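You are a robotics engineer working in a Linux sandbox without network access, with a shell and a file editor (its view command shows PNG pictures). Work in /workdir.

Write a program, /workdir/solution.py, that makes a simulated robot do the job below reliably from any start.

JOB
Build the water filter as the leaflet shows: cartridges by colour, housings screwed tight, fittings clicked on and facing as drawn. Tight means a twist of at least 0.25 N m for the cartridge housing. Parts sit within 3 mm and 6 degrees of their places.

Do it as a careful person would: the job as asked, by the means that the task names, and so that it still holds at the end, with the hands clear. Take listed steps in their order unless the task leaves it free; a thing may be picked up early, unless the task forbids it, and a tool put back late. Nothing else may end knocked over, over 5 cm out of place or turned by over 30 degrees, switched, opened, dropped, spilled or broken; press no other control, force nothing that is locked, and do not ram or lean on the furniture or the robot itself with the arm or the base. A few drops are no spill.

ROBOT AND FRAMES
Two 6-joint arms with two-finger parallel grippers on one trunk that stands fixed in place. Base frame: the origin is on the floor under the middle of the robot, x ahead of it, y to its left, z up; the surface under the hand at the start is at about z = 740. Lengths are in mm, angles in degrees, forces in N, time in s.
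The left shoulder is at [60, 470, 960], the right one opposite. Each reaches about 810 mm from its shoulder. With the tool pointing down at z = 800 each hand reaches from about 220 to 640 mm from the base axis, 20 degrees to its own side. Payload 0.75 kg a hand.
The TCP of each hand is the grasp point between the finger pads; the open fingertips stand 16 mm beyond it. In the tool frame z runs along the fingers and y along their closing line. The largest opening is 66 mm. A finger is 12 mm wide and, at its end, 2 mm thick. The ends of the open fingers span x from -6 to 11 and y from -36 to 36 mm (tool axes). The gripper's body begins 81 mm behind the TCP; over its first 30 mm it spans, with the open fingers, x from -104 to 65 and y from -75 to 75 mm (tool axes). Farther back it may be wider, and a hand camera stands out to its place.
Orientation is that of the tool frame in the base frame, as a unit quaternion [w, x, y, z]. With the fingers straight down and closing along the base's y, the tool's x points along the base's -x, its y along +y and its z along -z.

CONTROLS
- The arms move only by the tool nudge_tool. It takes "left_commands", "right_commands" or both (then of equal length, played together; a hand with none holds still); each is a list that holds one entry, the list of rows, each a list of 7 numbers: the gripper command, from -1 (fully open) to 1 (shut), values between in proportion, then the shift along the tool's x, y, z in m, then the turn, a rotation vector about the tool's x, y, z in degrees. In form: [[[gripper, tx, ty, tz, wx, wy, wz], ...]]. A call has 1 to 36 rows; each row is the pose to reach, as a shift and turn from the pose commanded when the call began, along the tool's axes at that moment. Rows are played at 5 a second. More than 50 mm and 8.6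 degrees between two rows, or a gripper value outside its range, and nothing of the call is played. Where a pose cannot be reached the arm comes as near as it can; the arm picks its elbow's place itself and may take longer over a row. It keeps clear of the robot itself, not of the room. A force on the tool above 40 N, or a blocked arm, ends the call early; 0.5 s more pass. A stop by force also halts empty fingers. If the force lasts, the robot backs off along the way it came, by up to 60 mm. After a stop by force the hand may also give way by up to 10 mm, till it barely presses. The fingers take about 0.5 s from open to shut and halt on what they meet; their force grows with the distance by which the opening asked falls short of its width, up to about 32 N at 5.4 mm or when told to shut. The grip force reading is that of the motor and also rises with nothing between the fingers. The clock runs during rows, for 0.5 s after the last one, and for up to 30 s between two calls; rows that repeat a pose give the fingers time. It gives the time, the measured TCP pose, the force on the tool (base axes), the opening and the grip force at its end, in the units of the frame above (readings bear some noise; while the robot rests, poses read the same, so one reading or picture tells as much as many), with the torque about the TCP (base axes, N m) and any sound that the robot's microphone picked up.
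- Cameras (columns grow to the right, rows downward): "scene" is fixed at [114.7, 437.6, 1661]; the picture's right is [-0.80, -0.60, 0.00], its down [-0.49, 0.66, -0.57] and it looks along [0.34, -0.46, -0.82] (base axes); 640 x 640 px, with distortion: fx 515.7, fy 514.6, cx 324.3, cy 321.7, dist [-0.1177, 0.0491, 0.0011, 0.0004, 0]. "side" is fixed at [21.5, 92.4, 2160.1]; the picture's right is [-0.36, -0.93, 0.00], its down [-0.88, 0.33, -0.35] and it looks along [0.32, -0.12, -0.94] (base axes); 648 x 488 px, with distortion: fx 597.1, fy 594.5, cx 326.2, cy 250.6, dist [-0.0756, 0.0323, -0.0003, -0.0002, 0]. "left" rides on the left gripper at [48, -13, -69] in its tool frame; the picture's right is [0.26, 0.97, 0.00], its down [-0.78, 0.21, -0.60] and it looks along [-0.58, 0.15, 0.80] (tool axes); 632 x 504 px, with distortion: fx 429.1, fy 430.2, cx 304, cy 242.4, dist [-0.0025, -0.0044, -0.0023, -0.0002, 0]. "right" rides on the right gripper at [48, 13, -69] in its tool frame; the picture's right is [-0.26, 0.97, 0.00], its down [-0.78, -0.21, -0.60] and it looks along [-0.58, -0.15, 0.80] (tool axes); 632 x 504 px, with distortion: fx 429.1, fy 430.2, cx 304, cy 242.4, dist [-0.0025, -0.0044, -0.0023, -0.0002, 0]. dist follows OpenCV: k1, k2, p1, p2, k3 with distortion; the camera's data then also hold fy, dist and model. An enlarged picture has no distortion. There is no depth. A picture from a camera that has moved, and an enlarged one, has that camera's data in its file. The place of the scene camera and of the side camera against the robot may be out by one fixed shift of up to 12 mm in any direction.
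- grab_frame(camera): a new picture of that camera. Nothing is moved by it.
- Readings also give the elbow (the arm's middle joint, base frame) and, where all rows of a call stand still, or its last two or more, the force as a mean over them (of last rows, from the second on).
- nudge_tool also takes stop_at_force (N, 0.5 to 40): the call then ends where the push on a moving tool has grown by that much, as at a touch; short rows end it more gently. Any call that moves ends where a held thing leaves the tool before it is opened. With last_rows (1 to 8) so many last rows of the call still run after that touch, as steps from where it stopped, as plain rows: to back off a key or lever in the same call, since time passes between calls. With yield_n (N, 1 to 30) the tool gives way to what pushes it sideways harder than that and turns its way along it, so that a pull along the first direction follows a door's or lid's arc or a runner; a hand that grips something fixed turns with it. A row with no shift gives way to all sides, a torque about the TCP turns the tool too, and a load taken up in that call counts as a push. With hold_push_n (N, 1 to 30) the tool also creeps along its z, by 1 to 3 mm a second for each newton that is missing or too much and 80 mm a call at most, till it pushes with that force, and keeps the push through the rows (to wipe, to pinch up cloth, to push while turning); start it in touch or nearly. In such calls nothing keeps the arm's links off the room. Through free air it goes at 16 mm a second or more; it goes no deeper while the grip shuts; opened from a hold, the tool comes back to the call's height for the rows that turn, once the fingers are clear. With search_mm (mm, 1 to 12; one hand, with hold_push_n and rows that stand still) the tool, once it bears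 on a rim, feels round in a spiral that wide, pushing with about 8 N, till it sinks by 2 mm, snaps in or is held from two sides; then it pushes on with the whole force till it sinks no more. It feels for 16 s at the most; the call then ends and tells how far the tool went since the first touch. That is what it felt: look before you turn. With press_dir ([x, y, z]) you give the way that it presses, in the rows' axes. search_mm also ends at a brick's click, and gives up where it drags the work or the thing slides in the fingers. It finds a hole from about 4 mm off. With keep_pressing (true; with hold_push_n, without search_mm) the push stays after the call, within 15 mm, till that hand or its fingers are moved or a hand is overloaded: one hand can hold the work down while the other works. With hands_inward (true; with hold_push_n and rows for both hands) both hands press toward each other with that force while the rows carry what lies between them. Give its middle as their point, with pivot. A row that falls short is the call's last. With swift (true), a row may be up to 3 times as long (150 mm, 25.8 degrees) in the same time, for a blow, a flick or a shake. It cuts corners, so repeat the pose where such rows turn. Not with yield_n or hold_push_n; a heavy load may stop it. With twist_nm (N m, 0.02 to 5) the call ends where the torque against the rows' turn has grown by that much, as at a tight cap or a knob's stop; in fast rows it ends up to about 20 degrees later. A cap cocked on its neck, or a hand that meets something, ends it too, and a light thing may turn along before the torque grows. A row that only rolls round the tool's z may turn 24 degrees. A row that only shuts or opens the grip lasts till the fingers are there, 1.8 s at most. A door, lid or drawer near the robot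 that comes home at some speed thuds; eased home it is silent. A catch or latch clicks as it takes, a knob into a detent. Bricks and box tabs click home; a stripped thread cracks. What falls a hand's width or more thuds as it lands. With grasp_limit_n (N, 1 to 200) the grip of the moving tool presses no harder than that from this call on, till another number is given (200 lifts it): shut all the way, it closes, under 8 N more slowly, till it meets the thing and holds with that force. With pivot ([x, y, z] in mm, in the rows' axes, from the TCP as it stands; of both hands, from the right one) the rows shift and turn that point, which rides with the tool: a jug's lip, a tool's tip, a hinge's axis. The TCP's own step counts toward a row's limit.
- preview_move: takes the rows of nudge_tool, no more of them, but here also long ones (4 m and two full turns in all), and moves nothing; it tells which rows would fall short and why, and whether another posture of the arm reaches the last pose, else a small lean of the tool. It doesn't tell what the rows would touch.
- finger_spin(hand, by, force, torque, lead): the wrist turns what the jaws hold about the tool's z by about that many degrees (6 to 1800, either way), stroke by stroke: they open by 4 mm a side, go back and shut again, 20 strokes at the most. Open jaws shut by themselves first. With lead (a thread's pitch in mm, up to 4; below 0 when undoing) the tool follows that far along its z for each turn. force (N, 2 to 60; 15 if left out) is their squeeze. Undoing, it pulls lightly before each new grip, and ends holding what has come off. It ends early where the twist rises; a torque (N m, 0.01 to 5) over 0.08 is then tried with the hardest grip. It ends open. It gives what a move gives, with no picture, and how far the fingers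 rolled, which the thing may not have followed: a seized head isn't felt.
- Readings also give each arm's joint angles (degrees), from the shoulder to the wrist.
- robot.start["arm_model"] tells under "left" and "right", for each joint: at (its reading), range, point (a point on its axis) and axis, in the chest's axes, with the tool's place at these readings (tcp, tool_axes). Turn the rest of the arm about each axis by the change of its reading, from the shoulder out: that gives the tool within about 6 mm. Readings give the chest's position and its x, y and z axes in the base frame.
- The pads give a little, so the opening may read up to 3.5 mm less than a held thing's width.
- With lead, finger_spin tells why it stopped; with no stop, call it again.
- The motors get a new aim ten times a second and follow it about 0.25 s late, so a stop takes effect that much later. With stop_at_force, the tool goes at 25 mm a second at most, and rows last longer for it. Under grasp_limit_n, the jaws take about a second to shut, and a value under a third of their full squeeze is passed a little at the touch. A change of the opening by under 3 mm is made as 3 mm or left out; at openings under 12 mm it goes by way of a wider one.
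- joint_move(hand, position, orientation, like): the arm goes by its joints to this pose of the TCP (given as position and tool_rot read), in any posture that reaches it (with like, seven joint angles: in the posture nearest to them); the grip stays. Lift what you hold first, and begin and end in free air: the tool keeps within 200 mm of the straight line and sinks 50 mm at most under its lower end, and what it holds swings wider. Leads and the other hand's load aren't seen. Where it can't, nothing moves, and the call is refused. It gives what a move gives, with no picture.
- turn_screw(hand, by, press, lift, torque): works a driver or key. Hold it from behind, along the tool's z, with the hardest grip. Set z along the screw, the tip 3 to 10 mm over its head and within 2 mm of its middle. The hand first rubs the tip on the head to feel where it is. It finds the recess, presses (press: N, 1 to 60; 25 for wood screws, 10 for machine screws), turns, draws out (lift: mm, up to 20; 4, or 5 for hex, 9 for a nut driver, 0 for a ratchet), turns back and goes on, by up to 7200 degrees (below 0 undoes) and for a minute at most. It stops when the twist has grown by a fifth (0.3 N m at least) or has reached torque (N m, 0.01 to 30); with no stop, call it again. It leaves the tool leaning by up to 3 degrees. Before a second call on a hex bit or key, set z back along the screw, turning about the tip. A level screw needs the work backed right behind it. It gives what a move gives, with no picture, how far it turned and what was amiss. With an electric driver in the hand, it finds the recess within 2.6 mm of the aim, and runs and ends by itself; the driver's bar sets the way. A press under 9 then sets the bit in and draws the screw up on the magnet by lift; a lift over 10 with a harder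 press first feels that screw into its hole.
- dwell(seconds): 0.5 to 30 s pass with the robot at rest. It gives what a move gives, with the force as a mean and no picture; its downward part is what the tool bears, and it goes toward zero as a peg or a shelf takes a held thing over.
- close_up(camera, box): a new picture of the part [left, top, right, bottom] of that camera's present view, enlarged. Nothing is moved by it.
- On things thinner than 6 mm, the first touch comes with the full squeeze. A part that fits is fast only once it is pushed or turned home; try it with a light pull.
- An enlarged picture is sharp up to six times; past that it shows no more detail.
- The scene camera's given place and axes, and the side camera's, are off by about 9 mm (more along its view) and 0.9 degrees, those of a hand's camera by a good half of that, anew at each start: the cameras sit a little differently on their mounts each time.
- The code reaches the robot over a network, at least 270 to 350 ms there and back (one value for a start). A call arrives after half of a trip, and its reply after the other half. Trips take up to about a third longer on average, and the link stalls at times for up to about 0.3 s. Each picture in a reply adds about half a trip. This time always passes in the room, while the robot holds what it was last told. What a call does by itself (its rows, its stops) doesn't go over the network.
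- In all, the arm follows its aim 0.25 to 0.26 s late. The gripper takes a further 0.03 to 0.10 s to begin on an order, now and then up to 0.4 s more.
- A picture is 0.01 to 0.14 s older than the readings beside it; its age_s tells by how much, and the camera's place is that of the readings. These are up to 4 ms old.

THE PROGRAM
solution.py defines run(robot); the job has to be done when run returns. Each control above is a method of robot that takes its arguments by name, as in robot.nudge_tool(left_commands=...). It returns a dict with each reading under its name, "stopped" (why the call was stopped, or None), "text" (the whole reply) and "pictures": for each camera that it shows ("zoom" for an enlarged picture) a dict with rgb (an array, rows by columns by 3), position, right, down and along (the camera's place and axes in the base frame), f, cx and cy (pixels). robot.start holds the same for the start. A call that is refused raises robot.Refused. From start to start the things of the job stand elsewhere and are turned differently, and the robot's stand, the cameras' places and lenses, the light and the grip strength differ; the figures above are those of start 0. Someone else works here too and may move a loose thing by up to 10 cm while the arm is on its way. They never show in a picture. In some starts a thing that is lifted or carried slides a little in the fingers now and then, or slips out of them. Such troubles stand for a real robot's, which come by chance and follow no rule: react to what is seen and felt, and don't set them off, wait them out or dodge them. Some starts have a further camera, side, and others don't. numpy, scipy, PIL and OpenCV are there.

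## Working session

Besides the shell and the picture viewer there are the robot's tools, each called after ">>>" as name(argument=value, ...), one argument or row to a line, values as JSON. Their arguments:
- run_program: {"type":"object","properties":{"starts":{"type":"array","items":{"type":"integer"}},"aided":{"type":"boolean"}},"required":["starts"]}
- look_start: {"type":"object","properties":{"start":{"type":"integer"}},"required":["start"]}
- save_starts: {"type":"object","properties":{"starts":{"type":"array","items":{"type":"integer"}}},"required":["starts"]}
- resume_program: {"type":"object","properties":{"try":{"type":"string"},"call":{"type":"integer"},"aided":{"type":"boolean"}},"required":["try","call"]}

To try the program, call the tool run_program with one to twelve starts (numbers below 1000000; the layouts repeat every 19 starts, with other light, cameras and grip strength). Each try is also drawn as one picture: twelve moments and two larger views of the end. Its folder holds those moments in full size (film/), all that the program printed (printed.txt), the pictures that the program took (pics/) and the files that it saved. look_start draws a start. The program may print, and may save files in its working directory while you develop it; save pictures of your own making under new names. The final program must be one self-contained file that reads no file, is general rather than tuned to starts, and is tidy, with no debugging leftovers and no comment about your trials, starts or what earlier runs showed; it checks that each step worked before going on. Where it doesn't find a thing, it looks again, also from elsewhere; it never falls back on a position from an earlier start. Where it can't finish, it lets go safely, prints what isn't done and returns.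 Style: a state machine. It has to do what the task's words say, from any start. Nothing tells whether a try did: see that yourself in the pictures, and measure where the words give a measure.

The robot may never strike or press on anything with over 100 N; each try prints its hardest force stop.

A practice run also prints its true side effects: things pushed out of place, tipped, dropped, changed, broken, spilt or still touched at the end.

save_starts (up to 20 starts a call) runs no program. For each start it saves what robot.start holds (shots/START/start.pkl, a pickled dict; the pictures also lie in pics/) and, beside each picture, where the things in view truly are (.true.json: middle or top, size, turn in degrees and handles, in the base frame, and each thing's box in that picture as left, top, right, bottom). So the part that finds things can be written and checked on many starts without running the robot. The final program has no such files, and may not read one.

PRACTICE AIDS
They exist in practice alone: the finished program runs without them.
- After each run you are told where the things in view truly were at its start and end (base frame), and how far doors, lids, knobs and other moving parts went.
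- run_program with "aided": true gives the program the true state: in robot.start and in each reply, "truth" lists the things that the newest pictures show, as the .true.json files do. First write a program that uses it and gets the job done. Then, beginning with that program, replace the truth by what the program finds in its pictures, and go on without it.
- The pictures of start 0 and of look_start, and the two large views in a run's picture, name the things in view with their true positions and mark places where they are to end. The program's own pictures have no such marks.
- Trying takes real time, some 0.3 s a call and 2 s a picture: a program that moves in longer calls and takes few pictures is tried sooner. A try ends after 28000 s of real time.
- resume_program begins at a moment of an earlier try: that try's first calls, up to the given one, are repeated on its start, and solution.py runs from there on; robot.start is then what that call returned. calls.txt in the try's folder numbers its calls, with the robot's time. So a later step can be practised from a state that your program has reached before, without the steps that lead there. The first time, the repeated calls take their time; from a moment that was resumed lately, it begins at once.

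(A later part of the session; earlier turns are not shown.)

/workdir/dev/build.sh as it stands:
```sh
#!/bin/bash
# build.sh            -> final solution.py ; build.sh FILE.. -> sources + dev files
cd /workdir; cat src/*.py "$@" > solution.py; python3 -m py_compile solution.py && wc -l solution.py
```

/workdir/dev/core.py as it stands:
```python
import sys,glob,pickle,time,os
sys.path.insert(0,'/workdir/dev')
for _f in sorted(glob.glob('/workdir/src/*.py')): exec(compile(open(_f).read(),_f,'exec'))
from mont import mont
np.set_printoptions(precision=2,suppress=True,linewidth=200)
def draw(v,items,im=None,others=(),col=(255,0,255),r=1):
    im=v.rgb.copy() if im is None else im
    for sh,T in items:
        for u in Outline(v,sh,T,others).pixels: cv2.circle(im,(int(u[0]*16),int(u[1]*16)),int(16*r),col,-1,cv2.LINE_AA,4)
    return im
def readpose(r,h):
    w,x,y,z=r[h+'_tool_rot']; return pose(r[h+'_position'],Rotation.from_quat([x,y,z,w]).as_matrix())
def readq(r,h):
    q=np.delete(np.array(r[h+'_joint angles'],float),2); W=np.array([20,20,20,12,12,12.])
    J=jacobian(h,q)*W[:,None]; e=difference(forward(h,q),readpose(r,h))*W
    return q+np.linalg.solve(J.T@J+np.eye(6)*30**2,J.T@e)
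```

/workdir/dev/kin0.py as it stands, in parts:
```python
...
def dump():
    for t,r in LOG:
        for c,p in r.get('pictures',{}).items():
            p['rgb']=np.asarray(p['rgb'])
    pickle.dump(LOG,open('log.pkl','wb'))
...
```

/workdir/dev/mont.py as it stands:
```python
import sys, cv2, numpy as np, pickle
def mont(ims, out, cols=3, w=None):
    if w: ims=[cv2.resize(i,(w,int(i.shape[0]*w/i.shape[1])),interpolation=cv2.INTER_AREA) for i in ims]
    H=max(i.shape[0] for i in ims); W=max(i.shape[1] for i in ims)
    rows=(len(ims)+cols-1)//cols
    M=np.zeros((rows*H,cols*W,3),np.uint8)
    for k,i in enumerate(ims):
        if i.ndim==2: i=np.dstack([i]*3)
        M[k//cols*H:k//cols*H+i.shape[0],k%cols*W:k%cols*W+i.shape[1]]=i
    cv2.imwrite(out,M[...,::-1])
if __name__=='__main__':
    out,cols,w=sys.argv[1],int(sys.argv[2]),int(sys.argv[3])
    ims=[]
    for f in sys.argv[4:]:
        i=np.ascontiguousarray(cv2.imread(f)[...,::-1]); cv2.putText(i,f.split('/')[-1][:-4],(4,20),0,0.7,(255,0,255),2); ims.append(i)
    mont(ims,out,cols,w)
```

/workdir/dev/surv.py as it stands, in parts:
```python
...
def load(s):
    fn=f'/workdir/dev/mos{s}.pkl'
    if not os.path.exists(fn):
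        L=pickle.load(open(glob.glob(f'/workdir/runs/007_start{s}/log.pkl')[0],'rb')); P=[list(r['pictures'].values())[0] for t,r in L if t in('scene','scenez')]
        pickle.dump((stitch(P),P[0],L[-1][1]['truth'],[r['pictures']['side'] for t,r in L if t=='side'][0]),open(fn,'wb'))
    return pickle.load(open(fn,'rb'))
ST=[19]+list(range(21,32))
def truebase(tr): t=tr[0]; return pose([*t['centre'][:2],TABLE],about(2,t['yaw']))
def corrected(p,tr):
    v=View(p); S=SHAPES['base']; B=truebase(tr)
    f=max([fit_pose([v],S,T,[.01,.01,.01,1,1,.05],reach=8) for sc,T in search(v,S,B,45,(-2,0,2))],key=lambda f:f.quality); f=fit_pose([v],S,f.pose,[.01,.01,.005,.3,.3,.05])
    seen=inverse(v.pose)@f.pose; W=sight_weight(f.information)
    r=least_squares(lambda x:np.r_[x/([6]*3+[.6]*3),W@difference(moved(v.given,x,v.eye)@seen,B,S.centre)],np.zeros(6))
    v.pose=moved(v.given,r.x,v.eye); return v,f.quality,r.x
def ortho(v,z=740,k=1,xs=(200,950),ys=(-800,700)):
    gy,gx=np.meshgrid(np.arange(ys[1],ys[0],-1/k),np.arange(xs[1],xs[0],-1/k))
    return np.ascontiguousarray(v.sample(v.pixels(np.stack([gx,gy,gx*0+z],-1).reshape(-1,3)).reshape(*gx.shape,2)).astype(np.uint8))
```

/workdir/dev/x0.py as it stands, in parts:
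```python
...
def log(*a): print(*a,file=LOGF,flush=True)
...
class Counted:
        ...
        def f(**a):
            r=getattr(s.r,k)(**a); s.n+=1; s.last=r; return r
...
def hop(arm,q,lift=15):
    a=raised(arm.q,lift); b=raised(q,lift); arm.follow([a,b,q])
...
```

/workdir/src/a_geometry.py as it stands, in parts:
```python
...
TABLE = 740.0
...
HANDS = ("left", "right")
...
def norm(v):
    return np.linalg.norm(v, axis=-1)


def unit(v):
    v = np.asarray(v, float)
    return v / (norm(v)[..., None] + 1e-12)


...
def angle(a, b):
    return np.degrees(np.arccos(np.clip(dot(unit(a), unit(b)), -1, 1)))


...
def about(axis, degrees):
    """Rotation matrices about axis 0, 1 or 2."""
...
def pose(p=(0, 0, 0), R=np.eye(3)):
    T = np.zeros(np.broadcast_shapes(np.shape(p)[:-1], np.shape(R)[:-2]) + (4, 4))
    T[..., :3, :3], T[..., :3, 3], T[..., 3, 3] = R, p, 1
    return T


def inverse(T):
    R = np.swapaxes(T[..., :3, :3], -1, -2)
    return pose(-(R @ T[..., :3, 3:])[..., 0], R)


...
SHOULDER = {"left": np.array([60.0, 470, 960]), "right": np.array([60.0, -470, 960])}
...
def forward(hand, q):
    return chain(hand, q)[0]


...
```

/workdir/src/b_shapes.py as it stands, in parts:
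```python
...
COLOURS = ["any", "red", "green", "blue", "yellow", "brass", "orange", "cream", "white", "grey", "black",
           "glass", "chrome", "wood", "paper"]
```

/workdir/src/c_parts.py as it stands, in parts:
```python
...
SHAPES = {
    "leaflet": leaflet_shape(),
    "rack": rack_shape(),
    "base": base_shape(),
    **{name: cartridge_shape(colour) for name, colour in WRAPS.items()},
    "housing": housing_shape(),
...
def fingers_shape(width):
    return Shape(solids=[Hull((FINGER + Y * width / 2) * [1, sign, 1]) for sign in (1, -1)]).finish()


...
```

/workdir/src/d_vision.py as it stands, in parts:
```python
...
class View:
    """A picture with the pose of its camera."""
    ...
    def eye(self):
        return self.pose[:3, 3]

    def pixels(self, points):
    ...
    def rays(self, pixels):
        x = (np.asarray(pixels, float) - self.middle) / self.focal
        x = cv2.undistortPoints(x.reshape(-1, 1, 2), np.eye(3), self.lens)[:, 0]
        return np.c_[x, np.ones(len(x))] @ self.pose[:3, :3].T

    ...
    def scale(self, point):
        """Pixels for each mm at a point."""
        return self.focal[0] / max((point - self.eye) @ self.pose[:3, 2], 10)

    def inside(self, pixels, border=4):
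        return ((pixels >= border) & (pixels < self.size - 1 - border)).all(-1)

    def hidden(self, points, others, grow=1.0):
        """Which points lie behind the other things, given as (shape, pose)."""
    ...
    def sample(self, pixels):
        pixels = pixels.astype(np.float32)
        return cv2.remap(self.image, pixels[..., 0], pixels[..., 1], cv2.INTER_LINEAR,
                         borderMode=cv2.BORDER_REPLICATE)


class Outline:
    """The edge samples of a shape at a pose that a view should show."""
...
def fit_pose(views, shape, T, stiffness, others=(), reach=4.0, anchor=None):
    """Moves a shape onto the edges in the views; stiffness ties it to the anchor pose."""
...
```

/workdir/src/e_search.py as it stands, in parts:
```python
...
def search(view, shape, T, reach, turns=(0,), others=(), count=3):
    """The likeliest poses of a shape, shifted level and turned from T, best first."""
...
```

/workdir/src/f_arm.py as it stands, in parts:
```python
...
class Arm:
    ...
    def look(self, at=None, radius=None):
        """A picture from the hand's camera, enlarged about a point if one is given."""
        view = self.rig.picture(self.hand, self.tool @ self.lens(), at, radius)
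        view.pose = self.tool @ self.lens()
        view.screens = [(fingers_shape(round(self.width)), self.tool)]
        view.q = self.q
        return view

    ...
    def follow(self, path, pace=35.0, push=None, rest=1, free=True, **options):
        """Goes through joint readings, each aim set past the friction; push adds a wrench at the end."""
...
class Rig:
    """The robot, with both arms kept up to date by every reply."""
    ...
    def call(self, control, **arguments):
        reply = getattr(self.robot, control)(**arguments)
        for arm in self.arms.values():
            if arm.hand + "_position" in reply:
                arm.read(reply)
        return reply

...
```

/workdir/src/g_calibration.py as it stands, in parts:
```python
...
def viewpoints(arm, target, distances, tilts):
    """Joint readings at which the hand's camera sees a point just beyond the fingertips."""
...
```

View /workdir/v/a.png

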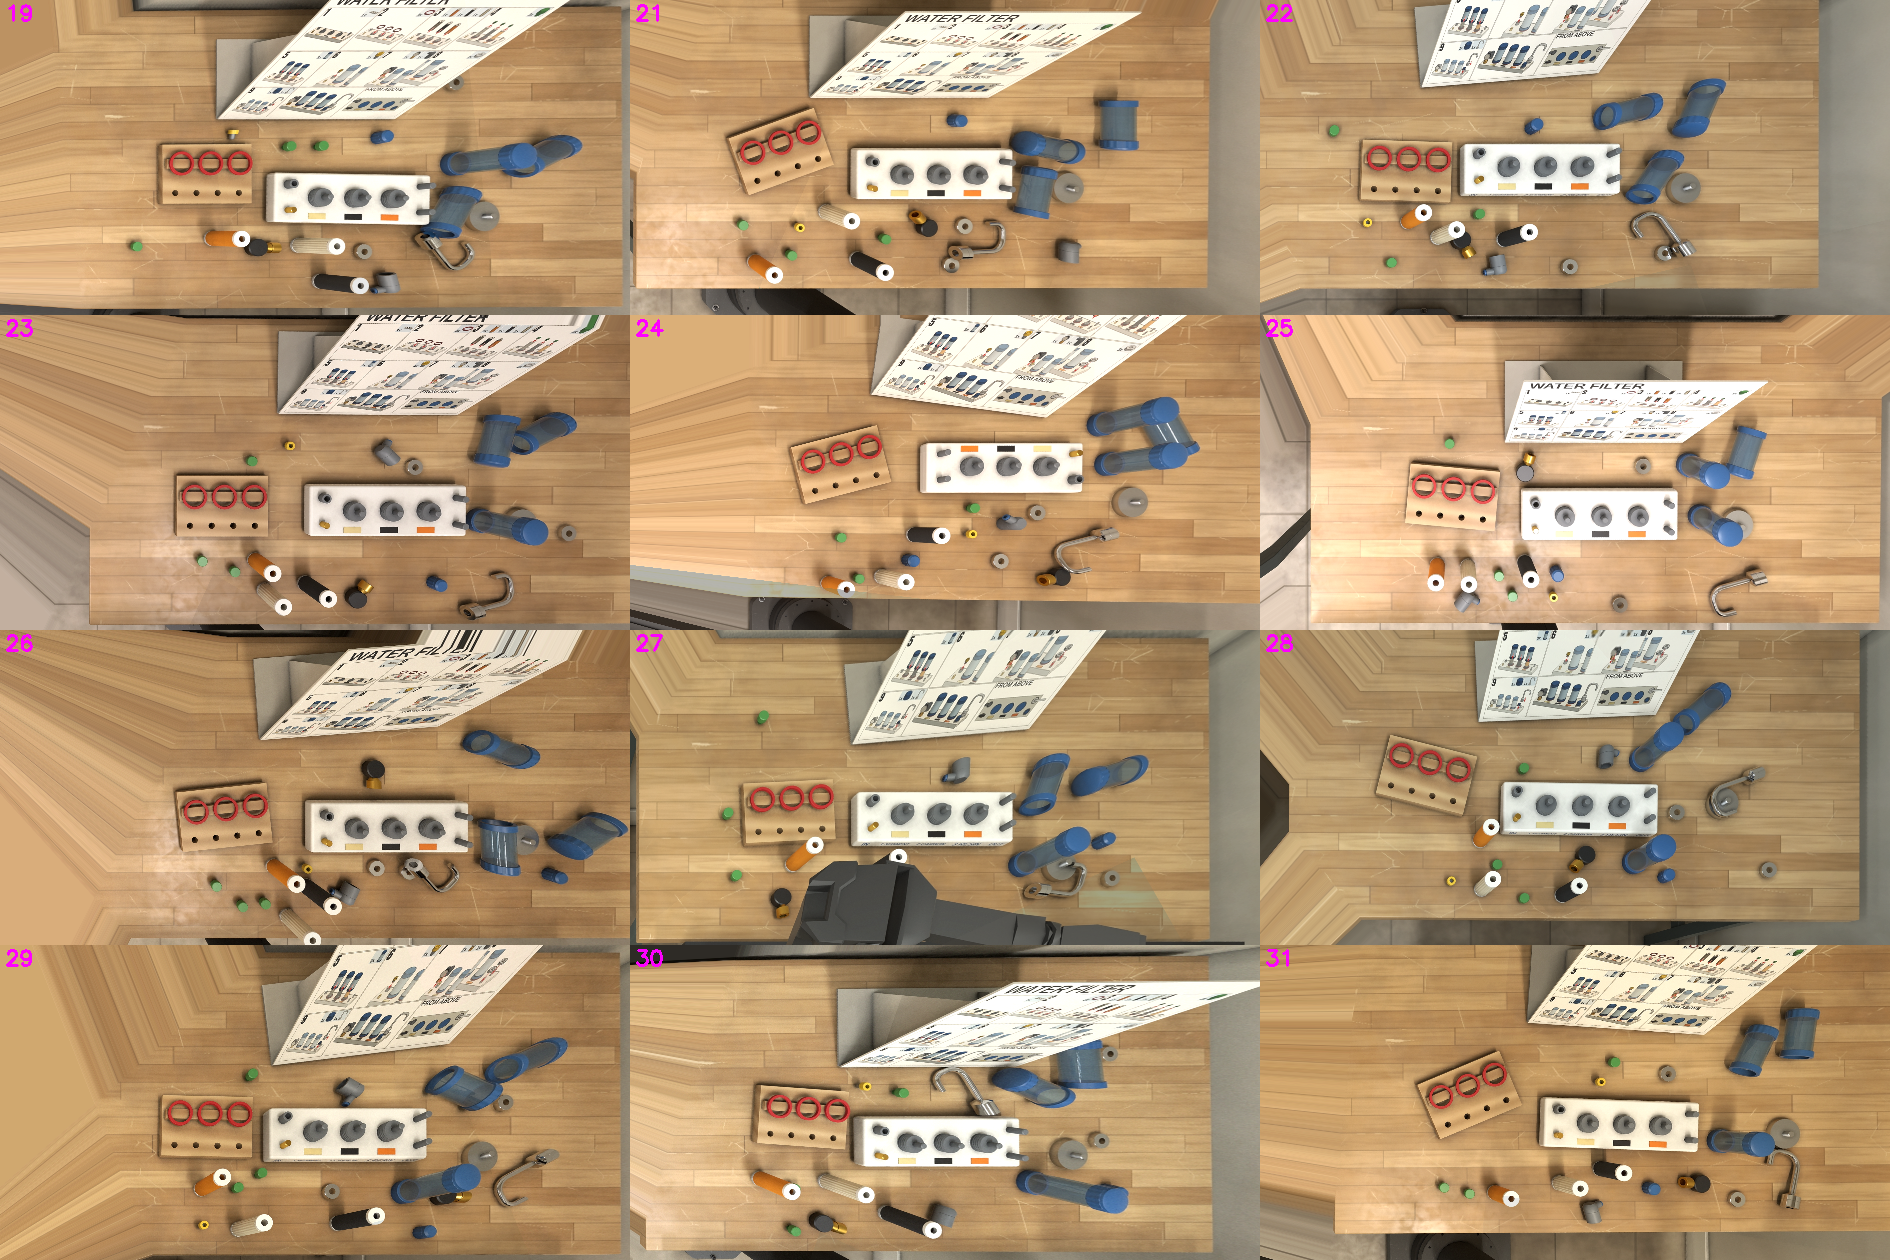

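```bash
cd /workdir && cat > dev/t.py <<'EOF'
from surv import *
def feat(rgb):
    r=np.log(np.asarray(rgb,np.float32)+6); return np.stack([r[...,0]-r[...,1],r[...,2]-r[...,1],r.mean(-1)],-1)
N={'housing seal':('seal',2.3),'sediment cartridge':('sediment',42.4),'carbon cartridge':('carbon',42.4),'resin cartridge':('resin',42.4),'cartridge plug':('plug',10),'inlet strainer':('strainer',11),'chrome collar':('collar',4.5),'cartridge housing':('housing',56.6)}
data={c:[] for c in COLOURS}
for s in ST:
    m,full,tr,side=load(s); v,q,x=corrected(m,tr); o=ortho(v,k=.3,xs=(280,640),ys=(-600,400)); f=feat(o).reshape(-1,3); t=np.median(f,0); data['wood'].append((f-t)[::5]); print(s,t, np.exp(t[2]))
    things=[(SHAPES['base'],truebase(tr))]
    for th in tr[1:]:
        if th['tilt']<5: k,h=N[th['name']]; things.append((SHAPES[k],pose([*th['centre'][:2],764 if k=='seal' else 740])))
    for S,T in things:
        fs=[fit_pose([v],S,P,[.01,.01,2,50,50,.01]) for sc,P in search(v,S,T,15,count=1)]; f=max(fs,key=lambda f:f.quality)
        if f.quality<.7: continue
        o=Outline(v,S,f.pose,[x for x in things if x[1] is not T]); px=v.sample((o.pixels-o.normals*2.2*v.scale(f.pose[:3,3]))[None])[0]
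        for c in set(o.colours): data[COLOURS[c]].append(feat(px[o.colours==c])-t)
cols=dict(red=(255,0,0),green=(0,180,0),blue=(0,0,255),yellow=(220,220,0),brass=(140,110,0),orange=(255,128,0),cream=(255,0,255),white=(0,220,220),grey=(120,120,120),black=(0,0,0),glass=(120,160,255),chrome=(150,0,150),wood=(200,160,120),any=(0,0,0))
im=np.full((900,1800,3),255,np.uint8)
for c in ['wood']+[c for c in COLOURS if c not in('wood','any')]:
    if not data[c]: continue
    d=np.vstack(data[c]); print(c,len(d),*np.percentile(d,[10,50,90],axis=0).T)
    for p in d[np.random.permutation(len(d))[:1500 if c=='wood' else 400]]:
        cv2.circle(im,(int(400+p[0]*400),int(450-p[1]*400)),1,cols[c],-1); cv2.circle(im,(int(1400+(p[1]-p[0])*250),int(300-p[2]*300)),1,cols[c],-1)
cv2.imwrite('/workdir/v/a.png',im[...,::-1])
EOF
cd dev && python3 t.py
```

```text
19 [ 0.22 -0.34  4.96] 143.29102
21 [ 0.23 -0.36  5.  ] 148.31667
22 [ 0.19 -0.32  4.96] 142.51122
23 [ 0.22 -0.3   4.93] 139.03831
24 [ 0.24 -0.35  5.05] 155.58165
25 [ 0.2  -0.25  5.2 ] 181.7076
26 [ 0.22 -0.34  4.93] 138.33675
27 [ 0.17 -0.34  4.91] 135.08514
28 [ 0.18 -0.32  4.89] 133.5679
29 [ 0.24 -0.39  4.88] 132.10611
30 [ 0.18 -0.33  5.01] 150.00359
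31 [ 0.23 -0.39  4.97] 144.68483
wood 77760 [-0.2   0.    0.05] [-0.05  0.    0.3 ] [-0.42  0.    0.33]
red 4414 [0.82 0.96 1.09] [0.25 0.3  0.34] [-0.66 -0.42 -0.35]
green 1641 [-0.73 -0.58 -0.43] [-0.39 -0.27 -0.07] [-0.87 -0.28  0.01]
blue 840 [-0.6  -0.47 -0.22] [0.41 0.6  0.68] [-0.92 -0.46 -0.24]
yellow 540 [-0.14 -0.03  0.08] [-0.89 -0.74 -0.58] [-0.46  0.07  0.19]
brass 240 [0.02 0.07 0.09] [-0.6  -0.5  -0.29] [-0.45 -0.23 -0.03]
orange 762 [-0.01  0.34  0.38] [-0.71 -0.58  0.1 ] [-0.6  -0.19  0.16]
cream 812 [-0.18 -0.11 -0.03] [-0.03  0.03  0.18] [-0.15  0.3   0.42]
white 4414 [-0.23 -0.19 -0.09] [0.15 0.27 0.33] [-0.22  0.52  0.61]
grey 3033 [-0.24 -0.21 -0.18] [0.26 0.31 0.34] [-0.63 -0.2  -0.05]
black 812 [-0.2  -0.15 -0.08] [0.15 0.25 0.3 ] [-1.33 -0.99 -0.48]
glass 332 [-0.21 -0.12 -0.06] [0.1  0.2  0.37] [-0.5  -0.31 -0.18]
chrome 2091 [-0.17 -0.14  0.05] [-0.06  0.2   0.24] [-0.61 -0.08  0.14]
```

View /workdir/v/a.png

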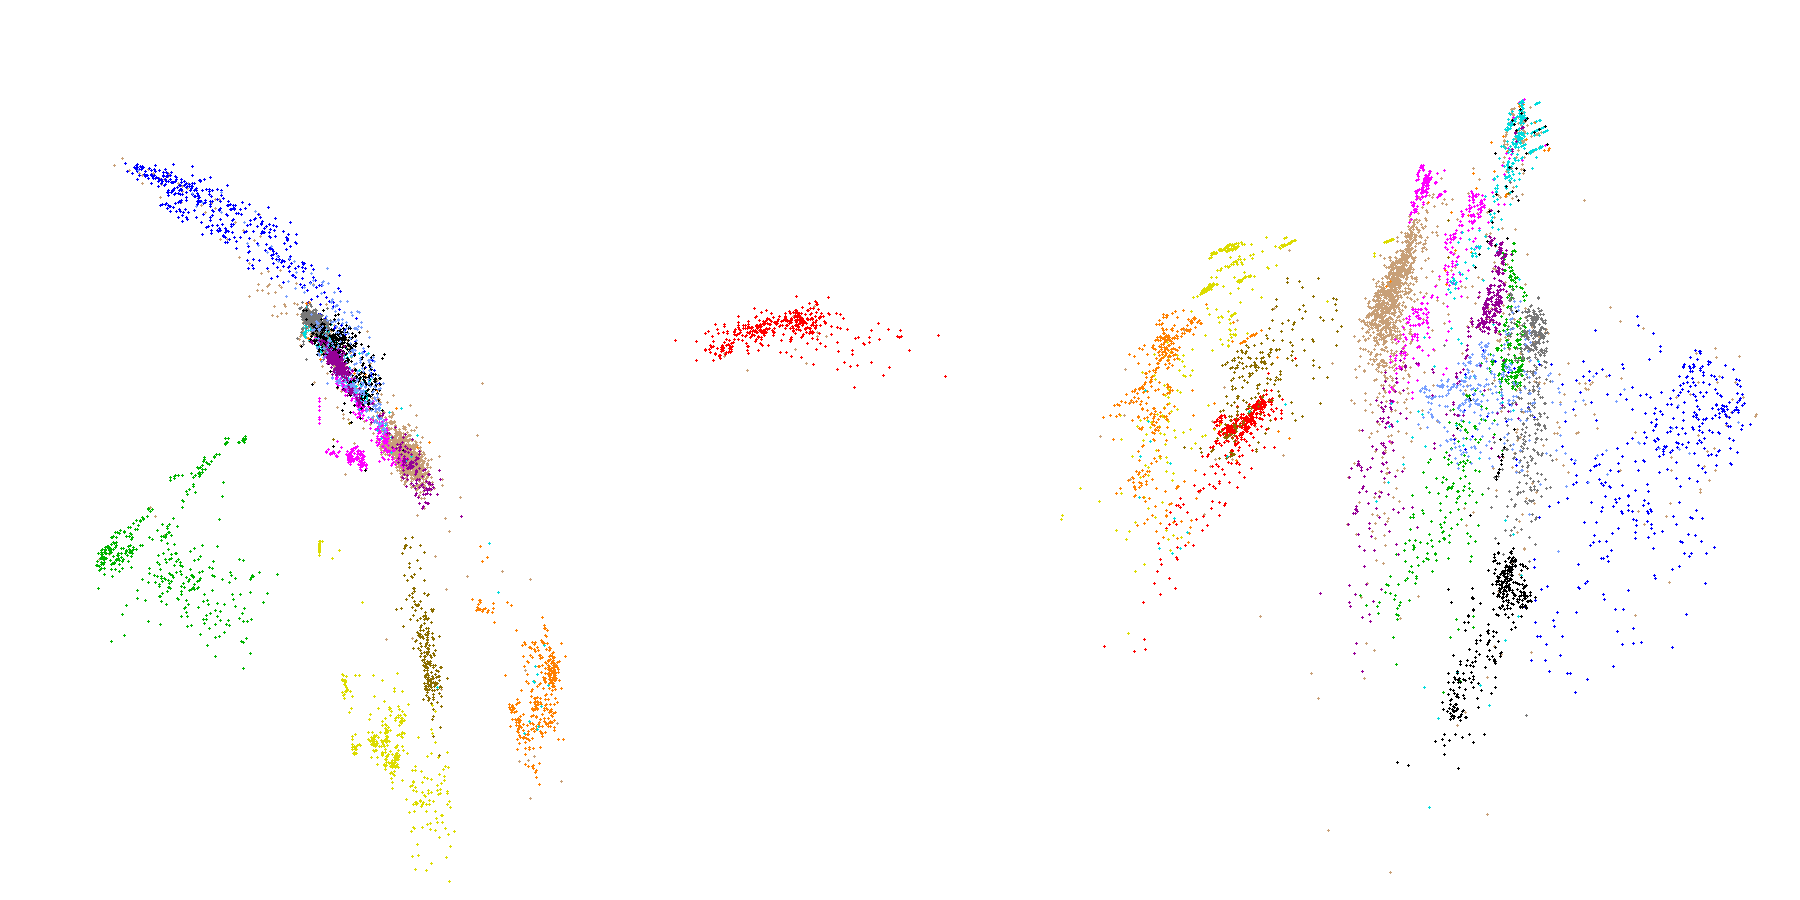

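```bash
cd /workdir && cat > dev/t.py <<'EOF'
from core import *
st=pickle.load(open('/workdir/shots/0/start.pkl','rb'))
h='right'; q0=readq(st,h); v=View(st['pictures'][h]); mount=inverse(forward(h,q0))@v.given
print(q0, readq(st,'left'))
rng=np.random.default_rng(0)
Q=rng.uniform([-45,-40,30,-70,35,-120],[75,40,120,70,118,120],(60000,6)); T=forward(h,Q); C=T@mount
ok=(T[:,2,3]>TABLE+215)&(T[:,0,3]<590)&(C[:,2,2]<-.72)&(T[:,2,2]<-.6)&(T[:,1,3]<-60)&(T[:,0,3]>250)&(C[:,2,3]<TABLE+420)
Q,T,C=Q[ok],T[ok],C[ok]; print(len(Q))
g=np.stack(np.meshgrid(np.arange(240,790,30),np.arange(-720,20,30),[TABLE+15]),-1).reshape(-1,3).astype(float)
g=g[norm((g-SHOULDER[h])[:,:2])<790]
v.pose=mount; px=np.stack(np.meshgrid(np.arange(0,632,4),np.arange(0,504,4)),-1).reshape(-1,2); r=v.rays(px); v.screens=[(fingers_shape(66),np.eye(4))]
free=~v.hidden(v.eye+r*400,[],2).reshape(126,158); free=cv2.erode(free.astype(np.uint8),np.ones((13,13)),borderValue=0)>0
cov=[];dirs=[]
for c in C:
    v.pose=c; p=v.pixels(g); i=v.inside(p); pi=np.clip((p/4).astype(int),0,[157,125]); d=v.eye-g
    cov.append((i&free[pi[:,1],pi[:,0]])*np.clip((62-angle(d,Z))/20,0,1)*np.clip((640-norm(d))/200,0,1))
cov=np.array(cov)
def val(s): return (1-np.exp(-s*1.1)).mean(-1)
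for n in (5,6,7):
    ch=[]
    for k in range(n): ch.append(val(cov[ch].sum(0)+cov).argmax())
    for it in range(4):
        for k in range(n): o=ch[:k]+ch[k+1:]; ch[k]=val(cov[o].sum(0)+cov).argmax()
    s=cov[ch].sum(0); print(n,val(s),np.percentile(s,[2,10,50]))
    for c in sorted(ch,key=lambda c:Q[c,0]): print(Q[c].round(),T[c,:3,3].round(),C[c,:3,2])
EOF
cd dev && python3 t.py
```

```text
[41.5  11.69 88.4  -0.01 80.59 41.31] [45.5  26.75 70.84 -0.01 83.24 45.3 ]
2665
5 0.7296445592421827 [0.23 0.77 1.2 ]
[-16.  32.  54.  34. 113. 103.] [ 512. -494. 1049.] [-0.51  0.05 -0.86]
[-15.  10.  77.   6. 108.   1.] [ 410. -541. 1070.] [ 0.32 -0.15 -0.94]
[11. 17. 74. 27. 57. 95.] [ 590. -294. 1079.] [ 0.28 -0.09 -0.95]
[ 19. -11. 113.  45.  53.  82.] [ 393. -239. 1068.] [ 0.2   0.13 -0.97]
[ 20.   6.  88.  27. 103.  10.] [ 343. -270. 1060.] [ 0.2   0.27 -0.94]
6 0.7885273986816518 [0.42 0.86 1.84]
[-23.  29.  58.  42. 101.  59.] [ 540. -531. 1058.] [ 0.1   0.08 -0.99]
[-16.  32.  54.  34. 113. 103.] [ 512. -494. 1049.] [-0.51  0.05 -0.86]
[-15.  10.  77.   6. 108.   1.] [ 410. -541. 1070.] [ 0.32 -0.15 -0.94]
[11. 17. 74. 27. 57. 95.] [ 590. -294. 1079.] [ 0.28 -0.09 -0.95]
[ 20.   6.  88.  27. 103.  10.] [ 343. -270. 1060.] [ 0.2   0.27 -0.94]
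[42. 20. 66. 24. 99. 53.] [ 330. -114. 1061.] [ 0.24 -0.02 -0.97]
7 0.8324928416457769 [0.48 0.92 1.89]
[-45.  -4.  94.  -1. 106. -56.] [ 260. -673. 1071.] [ 0.41  0.12 -0.9 ]
[-14.   9.  81.  27.  89. 102.] [ 480. -481. 1070.] [-0.27 -0.04 -0.96]
[  7.  24.  59. -23. 102. -57.] [ 522. -490. 1062.] [ 0.38  0.08 -0.92]
[11. 17. 74. 27. 57. 95.] [ 590. -294. 1079.] [ 0.28 -0.09 -0.95]
[ 19. -11. 113.  45.  53.  82.] [ 393. -239. 1068.] [ 0.2   0.13 -0.97]
[  19.   21.   72.  -46.   95. -109.] [ 519. -464. 1065.] [-0.11 -0.2  -0.97]
[ 20.   6.  88.  27. 103.  10.] [ 343. -270. 1060.] [ 0.2   0.27 -0.94]
```

```bash
cd /workdir && cat > dev/x1.py <<'EOF'
SURVEY=np.array([[19,21,72,-46,95,-109],[7,24,59,-23,102,-57],[-45,-4,94,0,106,-56],[-14,9,81,27,89,102],[11,17,74,27,57,95],[19,-11,113,45,53,82],[42,20,66,24,99,53],[20,6,88,27,103,10.]])
def run(robot):
    rig=Rig(Counted(robot)); t=robot.start['truth'][0]; base=pose([*t['centre'][:2],TABLE],about(2,t['yaw'])); out=[]
    PARK=np.array([0,-25,105,0,90,0.])
    def shot(arm,tag): v=arm.look(); out.append((arm.hand,tag,rig.robot.n,arm.q,arm.mount))
    for h in HANDS: rig.arms[h].follow([PARK])
    rig.call('grab_frame',camera='scene'); out.append(('scene','scene',rig.robot.n,None,None))
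    for h in HANDS:
        arm=rig.arms[h]
        for q in SURVEY: arm.follow([q],pace=42); shot(arm,'survey')
        near=base[:3,3]+unit(SHOULDER[h]-base[:3,3])*[50,50,0]+Z*30
        Q=viewpoints(arm,near,[250,320],[10,25,40,52]); T=forward(h,Q)
        Q=Q[(T[:,2,3]>TABLE+165)&(T[:,0,3]<600)&(Q[:,4]>20)&(abs(Q[:,5])<130)&(abs(Q[:,3])<100)]
        W=np.array([2,2,1.5,1,1,.6]); todo=[Q[norm((Q-arm.q)*W).argmin()]]
        for i in range(7): todo.append(Q[np.min([norm((Q-c)*W) for c in todo],0).argmax()])
        while todo:
            q=todo.pop(int(np.argmin([abs(c-arm.q).max() for c in todo]))); hop(arm,q,8); shot(arm,'cal')
        hop(arm,PARK,8)
    pickle.dump((out,robot.start['truth']),open('shots.pkl','wb'))
EOF
dev/build.sh dev/x0.py dev/x1.py
```

```text
1029 solution.py
```

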